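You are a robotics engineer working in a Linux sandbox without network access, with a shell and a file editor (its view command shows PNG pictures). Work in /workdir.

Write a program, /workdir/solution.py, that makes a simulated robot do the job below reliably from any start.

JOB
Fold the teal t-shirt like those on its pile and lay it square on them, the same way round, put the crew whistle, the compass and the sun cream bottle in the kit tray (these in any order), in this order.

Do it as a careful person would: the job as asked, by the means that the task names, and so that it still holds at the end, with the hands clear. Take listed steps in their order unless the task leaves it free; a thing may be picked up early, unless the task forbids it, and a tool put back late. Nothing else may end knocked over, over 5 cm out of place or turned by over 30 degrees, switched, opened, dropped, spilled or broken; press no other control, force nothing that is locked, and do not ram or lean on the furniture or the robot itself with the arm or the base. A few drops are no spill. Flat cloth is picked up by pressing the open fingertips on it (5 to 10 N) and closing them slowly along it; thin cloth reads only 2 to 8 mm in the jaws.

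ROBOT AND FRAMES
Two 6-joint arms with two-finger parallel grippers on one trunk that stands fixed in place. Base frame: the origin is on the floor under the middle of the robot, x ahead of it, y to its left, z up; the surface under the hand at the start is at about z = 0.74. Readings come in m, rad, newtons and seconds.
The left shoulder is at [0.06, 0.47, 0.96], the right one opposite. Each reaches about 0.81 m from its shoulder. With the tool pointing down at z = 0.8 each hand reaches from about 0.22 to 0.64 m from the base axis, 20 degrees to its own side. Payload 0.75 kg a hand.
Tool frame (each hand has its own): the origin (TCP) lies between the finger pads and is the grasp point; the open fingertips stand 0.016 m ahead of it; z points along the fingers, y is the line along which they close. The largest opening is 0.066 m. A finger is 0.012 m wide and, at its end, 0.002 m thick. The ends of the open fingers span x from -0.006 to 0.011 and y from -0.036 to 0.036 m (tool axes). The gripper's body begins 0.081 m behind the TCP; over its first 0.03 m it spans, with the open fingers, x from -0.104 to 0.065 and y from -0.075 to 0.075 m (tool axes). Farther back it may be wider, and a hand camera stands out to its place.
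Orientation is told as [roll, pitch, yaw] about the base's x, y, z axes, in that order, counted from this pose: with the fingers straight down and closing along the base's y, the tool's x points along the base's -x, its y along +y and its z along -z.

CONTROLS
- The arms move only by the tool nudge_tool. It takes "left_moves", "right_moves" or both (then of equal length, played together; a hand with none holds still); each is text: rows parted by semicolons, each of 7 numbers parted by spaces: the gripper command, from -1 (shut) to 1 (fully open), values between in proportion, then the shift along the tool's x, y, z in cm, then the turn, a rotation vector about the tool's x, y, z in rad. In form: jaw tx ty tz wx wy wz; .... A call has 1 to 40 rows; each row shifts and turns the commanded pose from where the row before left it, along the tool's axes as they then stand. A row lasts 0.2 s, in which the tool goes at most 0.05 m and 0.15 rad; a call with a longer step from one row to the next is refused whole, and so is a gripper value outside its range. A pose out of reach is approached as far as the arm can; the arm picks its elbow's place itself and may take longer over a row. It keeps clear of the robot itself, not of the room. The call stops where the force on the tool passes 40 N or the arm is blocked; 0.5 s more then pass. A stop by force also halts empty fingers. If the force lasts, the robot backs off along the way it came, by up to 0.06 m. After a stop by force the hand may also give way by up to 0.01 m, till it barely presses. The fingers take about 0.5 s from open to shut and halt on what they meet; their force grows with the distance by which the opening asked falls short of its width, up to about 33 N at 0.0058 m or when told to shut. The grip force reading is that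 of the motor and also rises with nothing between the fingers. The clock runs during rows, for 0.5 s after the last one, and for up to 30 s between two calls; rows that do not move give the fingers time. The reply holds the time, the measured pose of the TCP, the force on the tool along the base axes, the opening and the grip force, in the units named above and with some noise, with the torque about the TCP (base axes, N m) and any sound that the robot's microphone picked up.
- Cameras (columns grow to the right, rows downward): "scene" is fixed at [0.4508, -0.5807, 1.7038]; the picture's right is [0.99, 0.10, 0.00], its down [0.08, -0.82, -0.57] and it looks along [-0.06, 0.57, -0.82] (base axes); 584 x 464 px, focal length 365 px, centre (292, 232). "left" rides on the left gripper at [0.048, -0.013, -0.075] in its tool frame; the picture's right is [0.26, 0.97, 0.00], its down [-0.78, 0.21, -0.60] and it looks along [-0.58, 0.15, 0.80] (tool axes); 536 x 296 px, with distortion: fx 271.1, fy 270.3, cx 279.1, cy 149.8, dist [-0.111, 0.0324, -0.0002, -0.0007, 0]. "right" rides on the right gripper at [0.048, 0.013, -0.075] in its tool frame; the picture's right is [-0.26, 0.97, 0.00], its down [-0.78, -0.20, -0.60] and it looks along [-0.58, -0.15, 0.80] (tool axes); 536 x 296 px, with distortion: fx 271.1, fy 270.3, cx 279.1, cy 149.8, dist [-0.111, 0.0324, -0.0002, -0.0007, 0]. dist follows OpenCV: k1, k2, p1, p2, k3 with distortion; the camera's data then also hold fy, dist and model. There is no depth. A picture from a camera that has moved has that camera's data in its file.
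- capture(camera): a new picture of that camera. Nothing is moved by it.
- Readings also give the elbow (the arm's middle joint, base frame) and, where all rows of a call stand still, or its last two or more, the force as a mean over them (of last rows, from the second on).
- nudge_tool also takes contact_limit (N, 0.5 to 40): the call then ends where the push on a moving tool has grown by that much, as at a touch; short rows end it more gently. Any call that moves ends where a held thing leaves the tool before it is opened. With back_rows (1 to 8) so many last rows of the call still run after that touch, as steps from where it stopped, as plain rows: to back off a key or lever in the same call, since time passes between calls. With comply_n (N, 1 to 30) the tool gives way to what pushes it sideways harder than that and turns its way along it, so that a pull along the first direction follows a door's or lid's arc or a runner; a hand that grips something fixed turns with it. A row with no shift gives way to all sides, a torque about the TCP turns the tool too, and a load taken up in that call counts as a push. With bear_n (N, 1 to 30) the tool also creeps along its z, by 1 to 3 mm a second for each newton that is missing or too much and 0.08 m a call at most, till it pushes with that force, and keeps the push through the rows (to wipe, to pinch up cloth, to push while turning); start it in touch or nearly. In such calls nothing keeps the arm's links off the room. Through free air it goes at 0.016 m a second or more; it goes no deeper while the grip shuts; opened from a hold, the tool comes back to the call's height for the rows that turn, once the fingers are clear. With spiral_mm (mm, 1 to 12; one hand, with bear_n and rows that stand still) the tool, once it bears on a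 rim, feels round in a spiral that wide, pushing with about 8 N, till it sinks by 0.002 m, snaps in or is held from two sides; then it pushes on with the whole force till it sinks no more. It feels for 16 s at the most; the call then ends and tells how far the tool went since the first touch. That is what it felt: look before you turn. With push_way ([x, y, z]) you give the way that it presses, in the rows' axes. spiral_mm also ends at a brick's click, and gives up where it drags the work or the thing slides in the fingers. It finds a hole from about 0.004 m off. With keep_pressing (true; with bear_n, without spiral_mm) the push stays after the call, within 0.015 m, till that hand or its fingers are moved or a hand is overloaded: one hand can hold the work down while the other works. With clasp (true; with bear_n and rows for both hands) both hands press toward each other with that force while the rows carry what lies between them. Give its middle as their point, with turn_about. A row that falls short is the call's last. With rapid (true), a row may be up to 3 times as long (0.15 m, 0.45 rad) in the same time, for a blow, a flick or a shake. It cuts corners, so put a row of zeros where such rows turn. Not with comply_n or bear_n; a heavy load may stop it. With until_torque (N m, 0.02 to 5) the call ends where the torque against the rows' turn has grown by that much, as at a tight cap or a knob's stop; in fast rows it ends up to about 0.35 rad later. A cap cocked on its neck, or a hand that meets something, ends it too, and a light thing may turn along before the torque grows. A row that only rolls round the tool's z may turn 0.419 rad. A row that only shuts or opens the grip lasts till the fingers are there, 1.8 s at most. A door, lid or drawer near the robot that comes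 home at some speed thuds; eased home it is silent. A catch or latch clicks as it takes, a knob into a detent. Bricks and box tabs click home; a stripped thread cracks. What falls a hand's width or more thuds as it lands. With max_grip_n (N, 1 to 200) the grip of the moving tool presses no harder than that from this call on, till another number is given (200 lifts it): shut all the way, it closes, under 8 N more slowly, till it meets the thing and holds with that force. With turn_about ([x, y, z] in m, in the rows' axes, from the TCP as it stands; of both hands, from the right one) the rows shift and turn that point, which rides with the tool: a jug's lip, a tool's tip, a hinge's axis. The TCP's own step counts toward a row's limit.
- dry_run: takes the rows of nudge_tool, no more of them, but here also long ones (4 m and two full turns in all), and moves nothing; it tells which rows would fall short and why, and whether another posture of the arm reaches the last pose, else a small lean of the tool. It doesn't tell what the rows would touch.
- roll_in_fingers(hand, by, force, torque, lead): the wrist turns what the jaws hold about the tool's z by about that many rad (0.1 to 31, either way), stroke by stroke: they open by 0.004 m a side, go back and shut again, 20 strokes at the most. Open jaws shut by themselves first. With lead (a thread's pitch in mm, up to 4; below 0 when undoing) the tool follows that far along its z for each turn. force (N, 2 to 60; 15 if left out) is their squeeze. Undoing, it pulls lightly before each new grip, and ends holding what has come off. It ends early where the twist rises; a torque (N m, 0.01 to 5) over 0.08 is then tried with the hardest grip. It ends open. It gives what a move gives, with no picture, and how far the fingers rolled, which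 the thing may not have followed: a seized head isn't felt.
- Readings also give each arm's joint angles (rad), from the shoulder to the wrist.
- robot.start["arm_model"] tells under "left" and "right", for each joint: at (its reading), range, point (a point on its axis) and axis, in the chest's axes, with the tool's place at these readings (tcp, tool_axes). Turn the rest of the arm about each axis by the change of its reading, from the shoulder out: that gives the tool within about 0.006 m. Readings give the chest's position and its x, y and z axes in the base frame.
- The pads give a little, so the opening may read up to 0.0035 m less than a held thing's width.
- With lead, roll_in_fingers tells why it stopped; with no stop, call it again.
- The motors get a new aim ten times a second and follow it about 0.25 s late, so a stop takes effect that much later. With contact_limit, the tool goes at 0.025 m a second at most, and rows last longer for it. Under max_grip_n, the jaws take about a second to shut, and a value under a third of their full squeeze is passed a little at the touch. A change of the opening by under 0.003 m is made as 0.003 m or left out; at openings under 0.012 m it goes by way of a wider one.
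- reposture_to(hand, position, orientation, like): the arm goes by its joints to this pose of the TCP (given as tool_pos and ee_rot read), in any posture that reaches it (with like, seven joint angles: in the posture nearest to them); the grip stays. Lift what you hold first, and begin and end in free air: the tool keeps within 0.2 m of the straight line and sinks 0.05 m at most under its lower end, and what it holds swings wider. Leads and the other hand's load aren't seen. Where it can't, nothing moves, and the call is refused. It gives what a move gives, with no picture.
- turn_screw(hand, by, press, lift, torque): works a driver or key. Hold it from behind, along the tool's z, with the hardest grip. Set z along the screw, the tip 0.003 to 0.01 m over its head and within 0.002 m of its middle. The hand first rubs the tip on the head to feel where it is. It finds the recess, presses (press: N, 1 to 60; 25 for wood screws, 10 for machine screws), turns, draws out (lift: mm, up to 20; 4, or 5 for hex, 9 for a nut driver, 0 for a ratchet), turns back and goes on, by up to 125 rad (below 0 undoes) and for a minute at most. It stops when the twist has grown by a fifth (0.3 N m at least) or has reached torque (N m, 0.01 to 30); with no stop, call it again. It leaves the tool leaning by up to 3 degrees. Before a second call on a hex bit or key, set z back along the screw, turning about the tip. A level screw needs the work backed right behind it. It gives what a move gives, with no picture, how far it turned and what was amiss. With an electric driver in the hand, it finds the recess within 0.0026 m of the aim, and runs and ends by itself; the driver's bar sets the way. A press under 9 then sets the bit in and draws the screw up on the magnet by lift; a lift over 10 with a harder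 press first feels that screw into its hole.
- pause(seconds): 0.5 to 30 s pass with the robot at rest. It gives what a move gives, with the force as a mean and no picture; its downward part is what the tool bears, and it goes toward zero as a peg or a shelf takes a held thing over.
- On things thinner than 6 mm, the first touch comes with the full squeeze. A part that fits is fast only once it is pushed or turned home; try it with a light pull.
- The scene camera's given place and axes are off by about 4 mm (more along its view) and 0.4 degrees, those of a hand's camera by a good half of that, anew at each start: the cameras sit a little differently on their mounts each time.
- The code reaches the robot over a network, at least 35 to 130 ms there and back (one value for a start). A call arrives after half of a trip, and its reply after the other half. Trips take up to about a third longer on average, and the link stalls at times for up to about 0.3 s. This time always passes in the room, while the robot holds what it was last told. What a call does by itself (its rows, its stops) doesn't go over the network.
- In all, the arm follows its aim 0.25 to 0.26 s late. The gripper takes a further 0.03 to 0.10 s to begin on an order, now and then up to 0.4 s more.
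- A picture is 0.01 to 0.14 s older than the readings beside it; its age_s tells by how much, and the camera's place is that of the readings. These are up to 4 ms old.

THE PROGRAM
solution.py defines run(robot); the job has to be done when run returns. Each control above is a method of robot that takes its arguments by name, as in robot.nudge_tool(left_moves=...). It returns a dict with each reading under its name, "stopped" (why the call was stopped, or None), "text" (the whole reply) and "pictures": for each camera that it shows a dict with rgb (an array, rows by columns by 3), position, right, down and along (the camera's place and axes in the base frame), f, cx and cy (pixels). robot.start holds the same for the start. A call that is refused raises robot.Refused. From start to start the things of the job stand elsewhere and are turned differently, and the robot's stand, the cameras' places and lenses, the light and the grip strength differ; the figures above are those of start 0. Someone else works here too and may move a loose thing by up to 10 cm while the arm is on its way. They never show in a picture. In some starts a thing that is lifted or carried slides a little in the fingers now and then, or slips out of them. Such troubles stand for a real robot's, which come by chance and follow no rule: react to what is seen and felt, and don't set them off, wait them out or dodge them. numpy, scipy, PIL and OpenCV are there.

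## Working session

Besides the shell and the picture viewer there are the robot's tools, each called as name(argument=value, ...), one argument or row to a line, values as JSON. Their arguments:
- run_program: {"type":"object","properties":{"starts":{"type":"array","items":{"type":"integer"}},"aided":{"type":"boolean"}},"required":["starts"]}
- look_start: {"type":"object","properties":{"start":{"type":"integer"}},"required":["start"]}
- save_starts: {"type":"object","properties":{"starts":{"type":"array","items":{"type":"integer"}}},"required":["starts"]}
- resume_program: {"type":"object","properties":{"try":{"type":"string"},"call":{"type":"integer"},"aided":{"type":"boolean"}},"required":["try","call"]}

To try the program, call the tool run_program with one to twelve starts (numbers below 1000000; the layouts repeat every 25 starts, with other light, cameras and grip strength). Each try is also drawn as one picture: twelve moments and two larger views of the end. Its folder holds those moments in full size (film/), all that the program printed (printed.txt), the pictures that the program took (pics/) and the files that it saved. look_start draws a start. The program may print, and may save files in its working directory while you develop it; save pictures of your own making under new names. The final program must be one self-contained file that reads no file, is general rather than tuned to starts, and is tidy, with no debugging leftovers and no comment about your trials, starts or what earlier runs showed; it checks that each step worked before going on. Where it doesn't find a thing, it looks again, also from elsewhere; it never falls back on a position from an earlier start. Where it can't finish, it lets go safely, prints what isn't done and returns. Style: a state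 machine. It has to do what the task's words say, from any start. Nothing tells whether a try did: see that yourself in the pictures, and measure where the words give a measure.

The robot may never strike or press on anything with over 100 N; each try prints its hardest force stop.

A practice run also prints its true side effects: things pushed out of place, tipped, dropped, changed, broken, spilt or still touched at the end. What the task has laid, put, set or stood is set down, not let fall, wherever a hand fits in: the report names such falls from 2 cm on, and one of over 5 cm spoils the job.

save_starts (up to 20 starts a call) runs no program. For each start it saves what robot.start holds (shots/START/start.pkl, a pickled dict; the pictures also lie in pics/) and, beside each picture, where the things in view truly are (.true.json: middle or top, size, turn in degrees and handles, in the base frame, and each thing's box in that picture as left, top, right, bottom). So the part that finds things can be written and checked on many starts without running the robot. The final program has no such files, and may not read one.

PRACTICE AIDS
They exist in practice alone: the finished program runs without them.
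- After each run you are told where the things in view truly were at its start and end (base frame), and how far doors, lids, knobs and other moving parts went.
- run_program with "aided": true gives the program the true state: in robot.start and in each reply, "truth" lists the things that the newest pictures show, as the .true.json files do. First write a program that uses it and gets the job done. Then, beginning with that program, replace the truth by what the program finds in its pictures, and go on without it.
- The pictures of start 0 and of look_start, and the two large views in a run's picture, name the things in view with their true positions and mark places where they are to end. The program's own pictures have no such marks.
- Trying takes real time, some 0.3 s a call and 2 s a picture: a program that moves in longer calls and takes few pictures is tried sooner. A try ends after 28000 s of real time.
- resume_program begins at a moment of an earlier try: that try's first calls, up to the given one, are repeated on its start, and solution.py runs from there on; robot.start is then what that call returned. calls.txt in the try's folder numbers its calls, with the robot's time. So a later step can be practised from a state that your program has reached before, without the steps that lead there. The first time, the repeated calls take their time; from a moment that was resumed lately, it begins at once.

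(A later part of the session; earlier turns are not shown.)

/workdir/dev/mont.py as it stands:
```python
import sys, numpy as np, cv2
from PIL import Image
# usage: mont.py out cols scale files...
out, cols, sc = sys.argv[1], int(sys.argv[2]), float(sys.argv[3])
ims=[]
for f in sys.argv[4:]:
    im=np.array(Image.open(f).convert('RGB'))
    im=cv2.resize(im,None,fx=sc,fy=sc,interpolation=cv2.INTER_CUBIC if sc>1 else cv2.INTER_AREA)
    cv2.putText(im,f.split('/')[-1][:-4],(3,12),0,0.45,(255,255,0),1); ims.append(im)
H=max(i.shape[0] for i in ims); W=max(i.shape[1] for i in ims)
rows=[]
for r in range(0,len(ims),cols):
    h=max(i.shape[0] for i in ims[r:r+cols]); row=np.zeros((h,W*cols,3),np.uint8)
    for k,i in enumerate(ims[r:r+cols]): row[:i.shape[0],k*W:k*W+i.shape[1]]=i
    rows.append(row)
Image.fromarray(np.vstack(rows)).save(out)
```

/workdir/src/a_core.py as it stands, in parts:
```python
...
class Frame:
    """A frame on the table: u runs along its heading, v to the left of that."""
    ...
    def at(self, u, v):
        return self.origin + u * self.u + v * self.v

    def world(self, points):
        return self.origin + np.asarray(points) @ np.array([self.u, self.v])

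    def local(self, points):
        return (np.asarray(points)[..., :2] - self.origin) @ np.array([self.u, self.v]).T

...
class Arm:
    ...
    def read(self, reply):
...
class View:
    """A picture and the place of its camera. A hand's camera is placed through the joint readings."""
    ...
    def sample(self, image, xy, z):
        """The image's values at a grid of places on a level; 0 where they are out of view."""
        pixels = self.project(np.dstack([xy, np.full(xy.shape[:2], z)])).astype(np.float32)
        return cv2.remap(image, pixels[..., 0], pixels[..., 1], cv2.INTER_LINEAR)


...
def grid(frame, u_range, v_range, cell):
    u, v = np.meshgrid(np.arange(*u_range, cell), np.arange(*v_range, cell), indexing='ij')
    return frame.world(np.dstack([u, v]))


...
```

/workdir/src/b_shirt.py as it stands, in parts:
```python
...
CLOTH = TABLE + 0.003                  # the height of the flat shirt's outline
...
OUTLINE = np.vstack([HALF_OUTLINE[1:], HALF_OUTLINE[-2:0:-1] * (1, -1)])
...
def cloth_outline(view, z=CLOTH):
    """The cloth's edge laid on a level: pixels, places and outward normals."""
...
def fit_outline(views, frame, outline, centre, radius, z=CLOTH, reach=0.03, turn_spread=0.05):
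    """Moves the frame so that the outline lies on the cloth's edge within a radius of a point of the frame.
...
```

run_program(
  starts=[1,5,9,19,18,20,10,7],
  aided=true,
)

```text
start 1: the program ran to its end; ended at 88 s after 69 calls; force stops 0; side effects: none; picture: runs/015_start1/film.png
truly, at the start (base frame, m): teal t-shirt middle [0.461, 0.05, 0.742], its own corners (two of the hem, then the upper outer ends) [[0.23, -0.117, 0.742], [0.23, 0.216, 0.742], [0.576, 0.302, 0.743], [0.576, -0.202, 0.743]], the middle of its top edge [0.664, 0.05, 0.742], 100% lying open; crew whistle middle [0.236, 0.548, 0.75], turned -21.0 degrees; kit tray top [0.318, 0.34, 0.744], turned -88.0 degrees; compass middle [0.388, 0.487, 0.749], turned 152.0 degrees; sun cream bottle middle [0.611, -0.25, 0.783], turned -87.0 degrees; kit tray middle [0.318, 0.34, 0.757], turned -88.0 degrees; folded teal t-shirt middle [0.338, -0.302, 0.771], turned -91.0 degrees; folded teal t-shirt middle [0.336, -0.3, 0.75], turned -94.0 degrees
truly, at the end (base frame, m): teal t-shirt middle [0.49, 0.045, 0.752], its own corners (two of the hem, then the upper outer ends) [[0.591, -0.012, 0.76], [0.593, 0.1, 0.753], [0.514, -0.005, 0.758], [0.527, 0.096, 0.749]], the middle of its top edge [0.607, 0.049, 0.742], 30% lying open; crew whistle middle [0.236, 0.548, 0.75], turned -21.0 degrees; kit tray top [0.318, 0.34, 0.744], turned -88.0 degrees; compass middle [0.388, 0.487, 0.749], turned 152.0 degrees; sun cream bottle middle [0.611, -0.25, 0.783], turned -87.0 degrees; kit tray middle [0.318, 0.34, 0.757], turned -88.0 degrees; folded teal t-shirt middle [0.338, -0.302, 0.771], turned -91.0 degrees; folded teal t-shirt middle [0.336, -0.3, 0.75],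 turned -94.0 degrees

start 5: the program ran to its end; ended at 108 s after 97 calls; force stops 0; side effects: none; picture: runs/015_start5/film.png
truly, at the start (base frame, m): teal t-shirt middle [0.461, 0.05, 0.742], its own corners (two of the hem, then the upper outer ends) [[0.229, -0.117, 0.742], [0.23, 0.216, 0.742], [0.576, 0.302, 0.743], [0.576, -0.203, 0.743]], the middle of its top edge [0.664, 0.05, 0.742], 100% lying open; crew whistle middle [0.578, 0.361, 0.75], turned -48.0 degrees; kit tray top [0.316, 0.346, 0.744], turned -89.0 degrees; compass middle [0.392, 0.502, 0.749], turned 116.0 degrees; sun cream bottle middle [0.645, -0.343, 0.783], turned -10.0 degrees; kit tray middle [0.316, 0.346, 0.757], turned -89.0 degrees; folded teal t-shirt middle [0.357, -0.295, 0.771], turned -99.0 degrees; folded teal t-shirt middle [0.355, -0.297, 0.75], turned -101.0 degrees
truly, at the end (base frame, m): teal t-shirt middle [0.386, 0.008, 0.749], its own corners (two of the hem, then the upper outer ends) [[0.198, -0.036, 0.763], [0.172, 0.037, 0.74], [0.493, -0.012, 0.762], [0.476, 0.076, 0.752]], the middle of its top edge [0.574, 0.045, 0.742], 49% lying open; crew whistle middle [0.578, 0.361, 0.75], turned -48.0 degrees; kit tray top [0.316, 0.346, 0.744], turned -89.0 degrees; compass middle [0.392, 0.502, 0.749], turned 116.0 degrees; sun cream bottle middle [0.645, -0.343, 0.783], turned -10.0 degrees; kit tray middle [0.316, 0.346, 0.757], turned -89.0 degrees; folded teal t-shirt middle [0.357, -0.295, 0.771], turned -99.0 degrees; folded teal t-shirt middle [0.355, -0.297, 0.75], turned -101.0 degrees

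start 9: the program ran to its end; ended at 98 s after 66 calls; force stops 0; side effects: none; picture: runs/015_start9/film.png
truly, at the start (base frame, m): teal t-shirt middle [0.461, 0.05, 0.742], its own corners (two of the hem, then the upper outer ends) [[0.229, -0.117, 0.742], [0.23, 0.216, 0.742], [0.576, 0.302, 0.743], [0.576, -0.203, 0.743]], the middle of its top edge [0.664, 0.05, 0.742], 100% lying open; crew whistle middle [0.267, 0.516, 0.75], turned -11.0 degrees; kit tray top [0.363, 0.368, 0.744], turned -123.0 degrees; compass middle [0.333, 0.638, 0.749], turned 39.0 degrees; sun cream bottle middle [0.577, -0.355, 0.783], turned 83.0 degrees; kit tray middle [0.363, 0.368, 0.757], turned -123.0 degrees; folded teal t-shirt middle [0.352, -0.295, 0.771], turned -100.0 degrees; folded teal t-shirt middle [0.35, -0.296, 0.75], turned -103.0 degrees
truly, at the end (base frame, m): teal t-shirt middle [0.492, 0.057, 0.753], its own corners (two of the hem, then the upper outer ends) [[0.592, -0.007, 0.747], [0.586, 0.116, 0.75], [0.526, 0.007, 0.75], [0.53, 0.1, 0.75]], the middle of its top edge [0.606, 0.053, 0.742], 28% lying open; crew whistle middle [0.267, 0.516, 0.75], turned -11.0 degrees; kit tray top [0.363, 0.368, 0.744], turned -123.0 degrees; compass middle [0.333, 0.638, 0.749], turned 39.0 degrees; sun cream bottle middle [0.577, -0.355, 0.783], turned 83.0 degrees; kit tray middle [0.363, 0.368, 0.757], turned -123.0 degrees; folded teal t-shirt middle [0.352, -0.295, 0.771], turned -100.0 degrees; folded teal t-shirt middle [0.35, -0.296, 0.75], turned -103.0 degrees

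start 19: the program ran to its end; ended at 85 s after 64 calls; force stops 0; side effects: none; picture: runs/015_start19/film.png
truly, at the start (base frame, m): teal t-shirt middle [0.461, 0.05, 0.742], its own corners (two of the hem, then the upper outer ends) [[0.229, -0.117, 0.742], [0.23, 0.216, 0.742], [0.576, 0.302, 0.743], [0.576, -0.203, 0.743]], the middle of its top edge [0.664, 0.05, 0.742], 100% lying open; crew whistle middle [0.378, 0.521, 0.75], turned -171.0 degrees; kit tray top [0.339, 0.381, 0.744], turned -110.0 degrees; compass middle [0.302, 0.588, 0.749], turned -1.0 degrees; sun cream bottle middle [0.699, -0.309, 0.783], turned -34.0 degrees; kit tray middle [0.339, 0.381, 0.757], turned -110.0 degrees; folded teal t-shirt middle [0.402, -0.342, 0.771], turned -106.0 degrees; folded teal t-shirt middle [0.401, -0.339, 0.75], turned -109.0 degrees
truly, at the end (base frame, m): teal t-shirt middle [0.49, 0.048, 0.753], its own corners (two of the hem, then the upper outer ends) [[0.598, -0.009, 0.746], [0.583, 0.104, 0.746], [0.497, 0.04, 0.76], [0.518, 0.099, 0.751]], the middle of its top edge [0.606, 0.045, 0.742], 28% lying open; crew whistle middle [0.378, 0.521, 0.75], turned -171.0 degrees; kit tray top [0.339, 0.381, 0.744], turned -110.0 degrees; compass middle [0.302, 0.588, 0.749], turned -1.0 degrees; sun cream bottle middle [0.699, -0.309, 0.783], turned -34.0 degrees; kit tray middle [0.339, 0.381, 0.757], turned -110.0 degrees; folded teal t-shirt middle [0.402, -0.342, 0.771], turned -106.0 degrees; folded teal t-shirt middle [0.401, -0.339, 0.75], turned -109.0 degrees

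start 18: the program ran to its end; ended at 85 s after 64 calls; force stops 0; side effects: none; picture: runs/015_start18/film.png
truly, at the start (base frame, m): teal t-shirt middle [0.411, 0.0, 0.742], its own corners (two of the hem, then the upper outer ends) [[0.179, -0.167, 0.742], [0.18, 0.166, 0.742], [0.526, 0.252, 0.743], [0.526, -0.253, 0.743]], the middle of its top edge [0.614, 0.0, 0.742], 100% lying open; crew whistle middle [0.587, 0.302, 0.75], turned 105.0 degrees; compass middle [0.325, 0.589, 0.749], turned 21.0 degrees; sun cream bottle middle [0.534, -0.298, 0.783], turned -43.0 degrees; kit tray middle [0.313, 0.385, 0.757], turned -81.0 degrees
truly, at the end (base frame, m): teal t-shirt middle [0.495, 0.008, 0.752], its own corners (two of the hem, then the upper outer ends) [[0.582, -0.103, 0.772], [0.572, 0.088, 0.761], [0.53, -0.035, 0.75], [0.531, 0.052, 0.751]], the middle of its top edge [0.618, 0.005, 0.742], 33% lying open; crew whistle middle [0.587, 0.302, 0.75], turned 105.0 degrees; kit tray top [0.313, 0.385, 0.744], turned -81.0 degrees; compass middle [0.325, 0.589, 0.749], turned 21.0 degrees; sun cream bottle middle [0.534, -0.298, 0.783], turned -43.0 degrees; folded teal t-shirt middle [0.305, -0.382, 0.771], turned -89.0 degrees; folded teal t-shirt middle [0.303, -0.38, 0.75], turned -92.0 degrees; kit tray middle [0.313, 0.385, 0.757], turned -81.0 degrees

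start 20: the program ran to its end; ended at 104 s after 75 calls; force stops 1, the hardest at 40 N; side effects: none; picture: runs/015_start20/film.png
truly, at the start (base frame, m): teal t-shirt middle [0.461, -0.05, 0.742], its own corners (two of the hem, then the upper outer ends) [[0.229, -0.217, 0.742], [0.23, 0.116, 0.742], [0.576, 0.202, 0.743], [0.576, -0.303, 0.743]], the middle of its top edge [0.664, -0.05, 0.742], 100% lying open; crew whistle middle [0.281, 0.403, 0.75], turned 14.0 degrees; kit tray top [0.525, 0.41, 0.744], turned 168.0 degrees; compass middle [0.383, 0.48, 0.749], turned 83.0 degrees; sun cream bottle middle [0.638, -0.316, 0.783], turned 172.0 degrees; kit tray middle [0.525, 0.41, 0.757], turned 168.0 degrees
truly, at the end (base frame, m): teal t-shirt middle [0.481, -0.04, 0.751], its own corners (two of the hem, then the upper outer ends) [[0.567, -0.096, 0.75], [0.583, 0.013, 0.748], [0.51, -0.093, 0.756], [0.523, 0.009, 0.747]], the middle of its top edge [0.601, -0.047, 0.742], 30% lying open; kit tray top [0.525, 0.41, 0.744], turned 168.0 degrees; compass middle [0.383, 0.48, 0.749], turned 83.0 degrees; sun cream bottle middle [0.638, -0.316, 0.783], turned 172.0 degrees; folded teal t-shirt middle [0.416, -0.439, 0.771], turned -93.0 degrees; folded teal t-shirt middle [0.414, -0.439, 0.75], turned -96.0 degrees; kit tray middle [0.525, 0.41, 0.757], turned 168.0 degrees

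start 10: the program ran to its end; ended at 124 s after 98 calls; force stops 0; side effects: none; picture: runs/015_start10/film.png
truly, at the start (base frame, m): teal t-shirt middle [0.411, 0.05, 0.742], its own corners (two of the hem, then the upper outer ends) [[0.18, -0.117, 0.742], [0.18, 0.216, 0.742], [0.526, 0.302, 0.743], [0.526, -0.202, 0.743]], the middle of its top edge [0.614, 0.05, 0.742], 100% lying open; crew whistle middle [0.306, 0.505, 0.75], turned -61.0 degrees; kit tray top [0.274, 0.337, 0.744], turned -87.0 degrees; compass middle [0.448, 0.362, 0.749], turned -50.0 degrees; sun cream bottle middle [0.591, -0.23, 0.783], turned 27.0 degrees; kit tray middle [0.274, 0.337, 0.757], turned -87.0 degrees; folded teal t-shirt middle [0.314, -0.321, 0.771], turned -74.0 degrees; folded teal t-shirt middle [0.312, -0.313, 0.75], turned -76.0 degrees
truly, at the end (base frame, m): teal t-shirt middle [0.371, 0.116, 0.749], its own corners (two of the hem, then the upper outer ends) [[0.152, 0.12, 0.742], [0.203, 0.194, 0.78], [0.461, 0.044, 0.761], [0.479, 0.122, 0.752]], the middle of its top edge [0.556, 0.062, 0.742], 48% lying open; crew whistle middle [0.306, 0.505, 0.75], turned -61.0 degrees; compass middle [0.448, 0.362, 0.749], turned -50.0 degrees; sun cream bottle middle [0.591, -0.23, 0.783], turned 27.0 degrees; folded teal t-shirt middle [0.314, -0.321, 0.771], turned -74.0 degrees; folded teal t-shirt middle [0.312, -0.313, 0.75], turned -76.0 degrees; kit tray middle [0.274, 0.337, 0.757], turned -87.0 degrees

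start 7: the program ran to its end; ended at 84 s after 64 calls; force stops 0; side effects: none; picture: runs/015_start7/film.png
truly, at the start (base frame, m): teal t-shirt middle [0.461, 0.05, 0.742], its own corners (two of the hem, then the upper outer ends) [[0.229, -0.117, 0.742], [0.23, 0.216, 0.742], [0.576, 0.302, 0.743], [0.576, -0.203, 0.743]], the middle of its top edge [0.664, 0.05, 0.742], 100% lying open; crew whistle middle [0.577, 0.355, 0.75], turned -175.0 degrees; kit tray top [0.316, 0.36, 0.744], turned -91.0 degrees; compass middle [0.41, 0.532, 0.749], turned 24.0 degrees; sun cream bottle middle [0.609, -0.262, 0.783], turned -82.0 degrees; kit tray middle [0.316, 0.36, 0.757], turned -91.0 degrees; folded teal t-shirt middle [0.353, -0.32, 0.771], turned -83.0 degrees; folded teal t-shirt middle [0.353, -0.313, 0.75], turned -86.0 degrees
truly, at the end (base frame, m): teal t-shirt middle [0.492, 0.049, 0.752], its own corners (two of the hem, then the upper outer ends) [[0.587, -0.001, 0.747], [0.595, 0.098, 0.746], [0.513, 0.005, 0.757], [0.519, 0.094, 0.751]], the middle of its top edge [0.611, 0.047, 0.742], 30% lying open; crew whistle middle [0.577, 0.355, 0.75], turned -175.0 degrees; kit tray top [0.316, 0.36, 0.744], turned -91.0 degrees; compass middle [0.41, 0.532, 0.749], turned 24.0 degrees; sun cream bottle middle [0.609, -0.262, 0.783], turned -82.0 degrees; kit tray middle [0.316, 0.36, 0.757], turned -91.0 degrees; folded teal t-shirt middle [0.353, -0.32, 0.771], turned -83.0 degrees; folded teal t-shirt middle [0.353, -0.313, 0.75], turned -86.0 degrees
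```

```bash
cd /workdir; for s in 1 5 9 19 18 20 10 7; do echo "== $s"; grep -E "PINCH|FAILED|CRASH|Error|sleeve |corner |neck|!|force|blocked|left the" runs/015_start$s/log.txt | cut -c1-150; done; python dev/grid.py 015 1,5,9,19,18,20,10,7 s1_0:0.15:0.72:-0.25:0.35:0.745,s2_0:0.15:0.72:-0.25:0.35:0.745,s4_0:0.15:0.72:-0.25:0.35:0.755 0.0026
```

```text
== 1
PINCH hem {'l': 0.0021, 'r': 0.0023}
   sleeve left [0.266 0.191] 0.01 [0.08 0.08]
   sleeve right [ 0.267 -0.193] -0.01 [0.084 0.084]
PINCH slv {'l': 0.0021, 'r': 0.0021}
   corner left [0.    0.095] 0.01 [0.076 0.072]
   corner right [-0.    -0.091] 0.02 [0.056 0.072]
PINCH half {'l': 0.0059, 'r': 0.0036}
   neck [0.598 0.061] 0.02 [0.   0.18] [0.0038, 0.0034]
== 5
PINCH hem {'l': 0.0026, 'r': 0.0023}
   sleeve left [0.268 0.189] 0.01 [0.096 0.096]
   sleeve right [ 0.267 -0.194] -0.01 [0.088 0.088]
PINCH slv {'l': 0.0021, 'r': 0.0021}
   corner left [-0.003  0.087] 0.02 [0.084 0.064]
   corner right [ 0.    -0.094] 0.01 [0.052 0.076]
      ! left hand out of reach, approached as far as the arm can: row 2 (row 2: the arm would meet the robot's body; short by 0.006 m and 0.0 rad)
      ! left hand out of reach, approached as far as the arm can: row 1 (row 1: the arm would meet the robot's body; short by 0.005 m and 0.0 rad)
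      ! left hand out of reach, approached as far as the arm can: row 1 (row 1: the arm would meet the robot's body; short by 0.006 m and 0.0 rad)
      ! left hand out of reach, approached as far as the arm can: row 1 (row 1: the arm would meet the robot's body; short by 0.006 m and 0.0 rad)
PINCH half {'l': 0.0, 'r': 0.0031}
   corner left [-0.006  0.086] 0.03 [0.084 0.064]
      ! left hand out of reach, approached as far as the arm can: row 2 (row 2: the arm would meet the robot's body; short by 0.006 m and 0.0 rad)
      ! left hand out of reach, approached as far as the arm can: row 1 (row 1: the arm would meet the robot's body; short by 0.006 m and 0.0 rad)
      ! left hand out of reach, approached as far as the arm can: row 1 (row 1: the arm would meet the robot's body; short by 0.006 m and 0.0 rad)
      ! left hand out of reach, approached as far as the arm can: row 1 (row 1: the arm would meet the robot's body; short by 0.006 m and 0.0 rad)
PINCH half {'l': 0.0}
   corner left [-0.005  0.086] 0.03 [0.088 0.064]
      ! left hand out of reach, approached as far as the arm can: row 3 (row 3: the arm would meet the robot's body; short by 0.007 m and 0.0 rad)
      ! left hand out of reach, approached as far as the arm can: row 1 (row 1: the arm would meet the robot's body; short by 0.005 m and 0.0 rad)
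      ! left hand out of reach, approached as far as the arm can: row 1 (row 1: the arm would meet the robot's body; short by 0.006 m and 0.0 rad)
      ! left hand out of reach, approached as far as the arm can: row 1 (row 1: the arm would meet the robot's body; short by 0.006 m and 0.0 rad)
PINCH half {'l': 0.0}
   corner left [-0.004  0.088] 0.02 [0.08  0.068]
      ! left hand out of reach, approached as far as the arm can: row 2 (row 2: the arm would meet the robot's body; short by 0.004 m and 0.017 rad)
      ! left hand out of reach, approached as far as the arm can: row 1 (row 1: the arm would meet the robot's body; short by 0.004 m and 0.017 rad)
      ! left hand out of reach, approached as far as the arm can: row 1 (row 1: the arm would meet the robot's body; short by 0.005 m and 0.0 rad)
      ! left hand out of reach, approached as far as the arm can: row 1 (row 1: the arm would meet the robot's body; short by 0.006 m and 0.0 rad)
      ! left hand out of reach, approached as far as the arm can: row 1 (row 1: the arm would meet the robot's body; short by 0.006 m and 0.0 rad)
PINCH half {'l': 0.0}
FAILED the cloth could not be pinched
== 9
PINCH hem {'l': 0.0026, 'r': 0.0024}
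   sleeve left [0.256 0.192] 0.0 [0.06 0.06]
   sleeve right [ 0.273 -0.195] -0.02 [0.096 0.096]
PINCH slv {'l': 0.0022, 'r': 0.0022}
   corner left [-0.002  0.09 ] 0.02 [0.084 0.068]
   corner right [-0.005 -0.087] 0.01 [0.06  0.064]
PINCH half {'l': 0.005, 'r': 0.0064}
   neck [0.601 0.058] -0.04 [0.    0.184] [0.0043, 0.0032]
== 19
PINCH hem {'l': 0.0032, 'r': 0.0032}
   sleeve left [0.265 0.19 ] 0.01 [0.072 0.072]
   sleeve right [ 0.268 -0.198] -0.02 [0.096 0.096]
PINCH slv {'l': 0.0018, 'r': 0.0024}
   corner left [-0.002  0.088] 0.03 [0.08 0.06]
   corner right [ 0.001 -0.098] 0.02 [0.076 0.076]
PINCH half {'l': 0.0042, 'r': 0.0038}
   neck [0.606 0.044] -0.0 [0.   0.18] [0.0042, 0.0038]
== 18
PINCH hem {'l': 0.0029, 'r': 0.0029}
   sleeve left [0.274 0.197] 0.02 [0.104 0.104]
   sleeve right [ 0.278 -0.197] -0.03 [0.116 0.116]
PINCH slv {'l': 0.0021, 'r': 0.0023}
   corner left [0.014 0.143] -0.09 [0.04  0.108]
   corner right [ 0.003 -0.142] 0.05 [0.032 0.092]
PINCH half {'l': 0.0031, 'r': 0.0034}
   neck [0.616 0.007] -0.01 [0.    0.192] [0.0029, 0.0034]
== 20
PINCH hem {'l': 0.0025, 'r': 0.0034}
   sleeve left [0.271 0.193] 0.01 [0.096 0.096]
   sleeve right [ 0.273 -0.199] -0.03 [0.116 0.116]
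PINCH slv {'l': 0.0025, 'r': 0.0025}
   corner left [0.004 0.102] -0.03 [0.072 0.084]
   corner right [-0.003 -0.08 ] -0.0 [0.06  0.064]
press_and_ c59 t=83/627 l [0.245 0.035 0.74 ] e=[ 1. -1.  9.] tilt=25 F=[-0. -2.  4.] gap=0.0118 stopped in row 3 (right hand): the force on the tool 
press_and_ c59 t=83/627 r [ 0.233 -0.117  0.743] e=[-4. -2.  6.] tilt=24 F=[4. 5. 2.] gap=0.0361 stopped in row 3 (right hand): the force on the tool 
PINCH half {'l': 0.0118, 'r': 0.0361}
   corner right [-0.009 -0.081] -0.01 [0.064 0.056]
      ! right hand out of reach, approached as far as the arm can: row 2 (row 2: the arm would meet the robot's body; short by 0.011 m and 0.0 rad)
PINCH half {'r': 0.0045}
   neck [ 0.6   -0.048] -0.04 [0.    0.164] [0.0039, 0.0042]
== 10
PINCH hem {'l': 0.0023, 'r': 0.0021}
   sleeve left [0.261 0.19 ] 0.01 [0.068 0.068]
   sleeve right [ 0.274 -0.195] -0.02 [0.096 0.096]
PINCH slv {'l': 0.002, 'r': 0.0025}
   corner left [0.002 0.103] -0.01 [0.076 0.08 ]
   corner right [-0.001 -0.125] 0.01 [0.024 0.092]
      ! right hand out of reach, approached as far as the arm can: row 3 (row 3: the arm would meet the robot's body; short by 0.006 m and 0.0 rad)
      ! right hand out of reach, approached as far as the arm can: row 1 (row 1: the arm would meet the robot's body; short by 0.009 m and 0.0 rad)
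      ! right hand out of reach, approached as far as the arm can: row 1 (row 1: the arm would meet the robot's body; short by 0.007 m and 0.0 rad)
      ! right hand out of reach, approached as far as the arm can: row 1 (row 1: the arm would meet the robot's body; short by 0.007 m and 0.0 rad)
PINCH half {'l': 0.0065, 'r': 0.0}
   corner right [-0.006 -0.122] 0.03 [0.028 0.072]
      ! right hand out of reach, approached as far as the arm can: row 2 (row 2: the arm would meet the robot's body; short by 0.007 m and 0.0 rad)
      ! right hand out of reach, approached as far as the arm can: row 1 (row 1: the arm would meet the robot's body; short by 0.014 m and 0.0 rad)
      ! right hand out of reach, approached as far as the arm can: row 1 (row 1: the arm would meet the robot's body; short by 0.007 m and 0.0 rad)
      ! right hand out of reach, approached as far as the arm can: row 1 (row 1: the arm would meet the robot's body; short by 0.008 m and 0.0 rad)
      ! right hand out of reach, approached as far as the arm can: row 1 (row 1: the arm would meet the robot's body; short by 0.008 m and 0.0 rad)
PINCH half {'r': 0.0}
   corner right [-0.005 -0.12 ] 0.03 [0.028 0.084]
      ! right hand out of reach, approached as far as the arm can: row 3 (row 3: the arm would meet the robot's body; short by 0.006 m and 0.0 rad)
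      ! right hand out of reach, approached as far as the arm can: row 1 (row 1: the arm would meet the robot's body; short by 0.008 m and 0.0 rad)
      ! right hand out of reach, approached as far as the arm can: row 1 (row 1: the arm would meet the robot's body; short by 0.008 m and 0.0 rad)
      ! right hand out of reach, approached as far as the arm can: row 1 (row 1: the arm would meet the robot's body; short by 0.008 m and 0.0 rad)
PINCH half {'r': 0.0}
   corner right [-0.005 -0.127] 0.04 [0.024 0.084]
      ! right hand out of reach, approached as far as the arm can: row 2 (row 2: the arm would meet the robot's body; short by 0.018 m and 0.035 rad)
      ! right hand out of reach, approached as far as the arm can: row 1 (row 1: the arm would meet the robot's body; short by 0.02 m and 0.035 rad)
      ! right hand out of reach, approached as far as the arm can: row 1 (row 1: the arm would meet the robot's body; short by 0.007 m and 0.0 rad)
      ! right hand out of reach, approached as far as the arm can: row 1 (row 1: the arm would meet the robot's body; short by 0.007 m and 0.0 rad)
      ! right hand out of reach, approached as far as the arm can: row 1 (row 1: the arm would meet the robot's body; short by 0.008 m and 0.0 rad)
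PINCH half {'r': 0.0}
FAILED the cloth could not be pinched
== 7
PINCH hem {'l': 0.0022, 'r': 0.0026}
   sleeve left [0.269 0.191] 0.01 [0.084 0.084]
   sleeve right [ 0.273 -0.193] -0.02 [0.096 0.096]
PINCH slv {'l': 0.0022, 'r': 0.0022}
   corner left [0.001 0.094] 0.01 [0.076 0.076]
   corner right [ 0.003 -0.09 ] 0.0 [0.052 0.068]
PINCH half {'l': 0.0046, 'r': 0.0038}
   neck [0.609 0.049] -0.0 [0.    0.084] [0.0036, 0.0038]
```

View /workdir/dev/t.png

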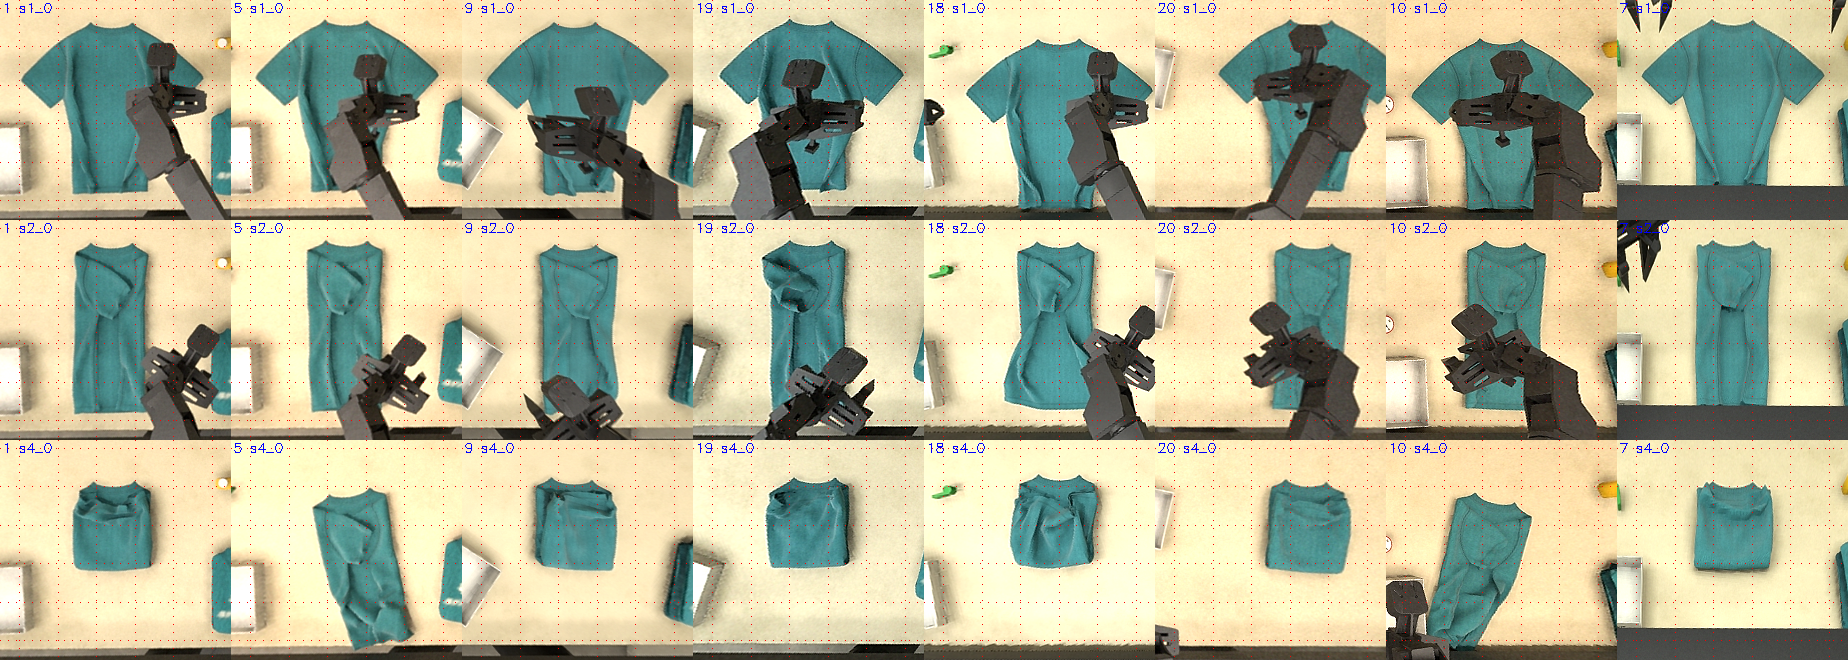

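```bash
cd /workdir; R=runs/015_start; python dev/mont.py dev/t1.png 4 0.72 ${R}7/{slv_r0,pa_r1,pb_r1,half_r0,pa_r2,pb_r2,pa_l2,pb_l2}.png ${R}1/{pa_r0,pb_r0,pa_r2,pb_r2}.png; python dev/grid.py 015 1,9,19,20,7 s4_0:0.35:0.66:-0.17:0.18:0.755 0.0011
```

```text
(no output)
```

View /workdir/dev/t1.png

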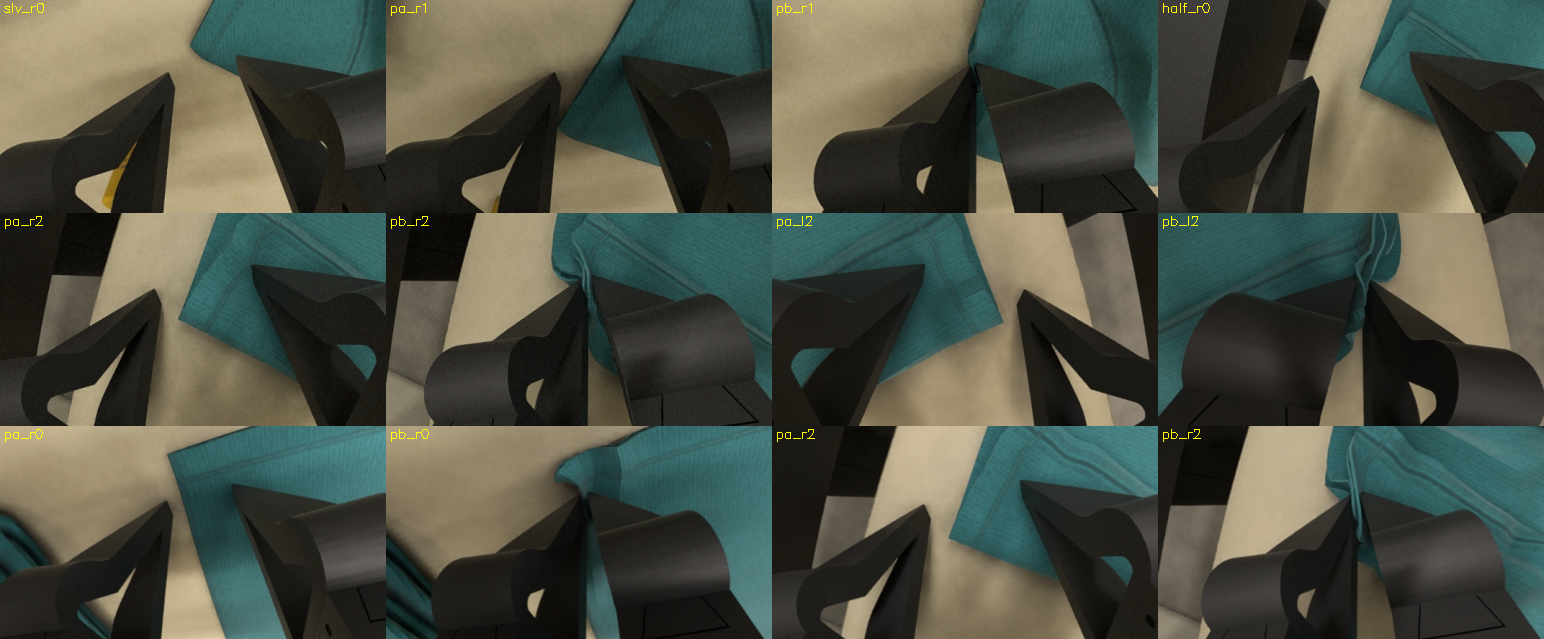

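View /workdir/dev/t.png

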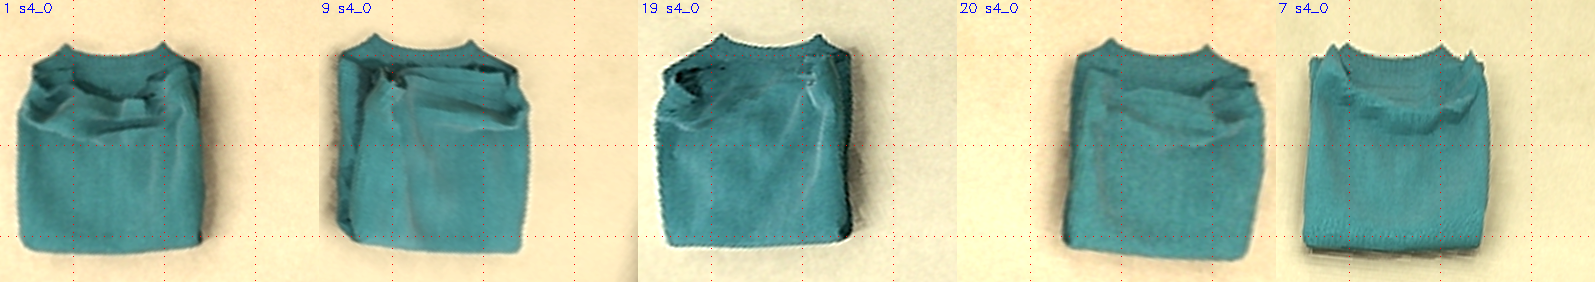

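```bash
cd /workdir; cat > dev/off.py <<'EOF'
import pickle,json,time,sys,glob,os
from PIL import Image
for f in sorted(glob.glob('/workdir/src/[a-b]*.py')): exec(open(f).read())
np.set_printoptions(precision=3,suppress=True,linewidth=200)
def load(run,st,name):
    p=pickle.load(open(f'/workdir/runs/{run}_start{st}/{name}.pkl','rb')); v=View('scene',p,None,np.zeros(6)); v.truth=p.get('truth'); return v
def ortho(v,z,x0,x1,y0,y1,res):
    return v.sample(v.rgb,grid(Frame((x1,y1),math.pi),(0,x1-x0),(0,y1-y0),res),z)
def draw(im,P,x1,y1,res,col,closed=True):
    q=np.round((np.array([y1,x1])-np.asarray(P)[:,::-1])/res*8).astype(np.int32)
    if closed: cv2.polylines(im,[q],True,col,1,cv2.LINE_AA,3)
    else:
        for a in q//8: cv2.circle(im,(int(a[0]),int(a[1])),0,col,-1)
def save(ims,cols,f='/workdir/dev/t.png'):
    H=max(i.shape[0] for i in ims); W=max(i.shape[1] for i in ims); ims=[np.pad(i,((0,H-i.shape[0]),(0,W-i.shape[1]),(0,0))) for i in ims]
    ims+=[ims[0]*0]*(-len(ims)%cols); Image.fromarray(np.vstack([np.hstack(ims[i:i+cols]) for i in range(0,len(ims),cols)])).save(f)
EOF
cat > dev/t2.py <<'EOF'
exec(open('/workdir/dev/off.py').read())
ims=[]
for n in ('slv_r0','pa_r1','s1_0','s0_0'):
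    v=load('015',7,n); im=ortho(v,CLOTH,0.42,0.70,-0.28,0.0,0.001); sh=Frame((0.229,0.05),0); draw(im,sh.world(OUTLINE),0.70,0.0,0.001,(255,0,0)); draw(im,cloth_outline(v)[1],0.70,0.0,0.001,(255,255,0),False); ims.append(im)
    f,fit=fit_outline([v],sh,OUTLINE,(0.305,-0.23),0.09); print(sh.local(f.at(0.305,-0.2145)),f.angle,fit)
save(ims,4)
EOF
python dev/t2.py; grep -E "press_and|hover" runs/015_start7/log.txt | sed -n '12,24p' | cut -c1-130
```

```text
[ 0.271 -0.193] -0.01778876874174091 [0.1 0.1]
[ 0.277 -0.186] -0.05344613328316558 [0.152 0.152]
[ 0.279 -0.194] -0.004791329553777625 [0.124 0.124]
[ 0.3   -0.211] 0.005802511707351908 [0.224 0.252]
press_and_ c33 t=40/216 r [ 0.502 -0.162  0.756] e=[ 2. -0.  0.] tilt=1 F=[3. 3. 2.] gap=0.0348 
press_and_ c34 t=41/226 l [0.5   0.259 0.741] e=[ 2. -1.  2.] tilt=2 F=[ 1. -0.  4.] gap=0.0353 
press_and_ c34 t=41/226 r [ 0.5   -0.16   0.742] e=[-0.  1.  5.] tilt=1 F=[1. 0. 8.] gap=0.0348 
press_and_ c35 t=42/243 l [0.499 0.259 0.739] e=[ 1. -1.  4.] tilt=2 F=[-4.  2.  9.] gap=0.035 
press_and_ c38 t=44/279 l [0.503 0.241 0.741] e=[5. 0. 7.] tilt=2 F=[-6.  6.  6.] gap=0.0022 
press_and_ c38 t=44/279 r [ 0.504 -0.145  0.742] e=[ 4. -2.  7.] tilt=1 F=[-8. -7.  6.] gap=0.0022 
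hover      c48 t=65/498 l [0.237 0.127 0.804] e=[-1. -1. -0.] tilt=26 F=[ 1. -1.  1.] gap=0.0509 
hover      c48 t=65/498 r [ 0.234 -0.024  0.805] e=[-3.  0.  0.] tilt=26 F=[1. 2. 1.] gap=0.0509 
press_and_ c51 t=66/502 l [0.241 0.127 0.77 ] e=[ 2.  2. -1.] tilt=26 F=[-2.  2.  2.] gap=0.0509 
press_and_ c51 t=66/502 r [ 0.241 -0.015  0.77 ] e=[ 1.  2. -1.] tilt=26 F=[-4. -4.  2.] gap=0.0509 
press_and_ c52 t=68/512 l [0.241 0.119 0.744] e=[ 2. -6.  5.] tilt=26 F=[-3.  6.  8.] gap=0.0506 
press_and_ c52 t=68/512 r [ 0.24  -0.014  0.745] e=[1. 3. 9.] tilt=26 F=[-2. -7. 14.] gap=0.0504 
press_and_ c53 t=69/523 l [0.242 0.117 0.744] e=[ 3. -8.  8.] tilt=27 F=[-4.  7. 14.] gap=0.0504 
```

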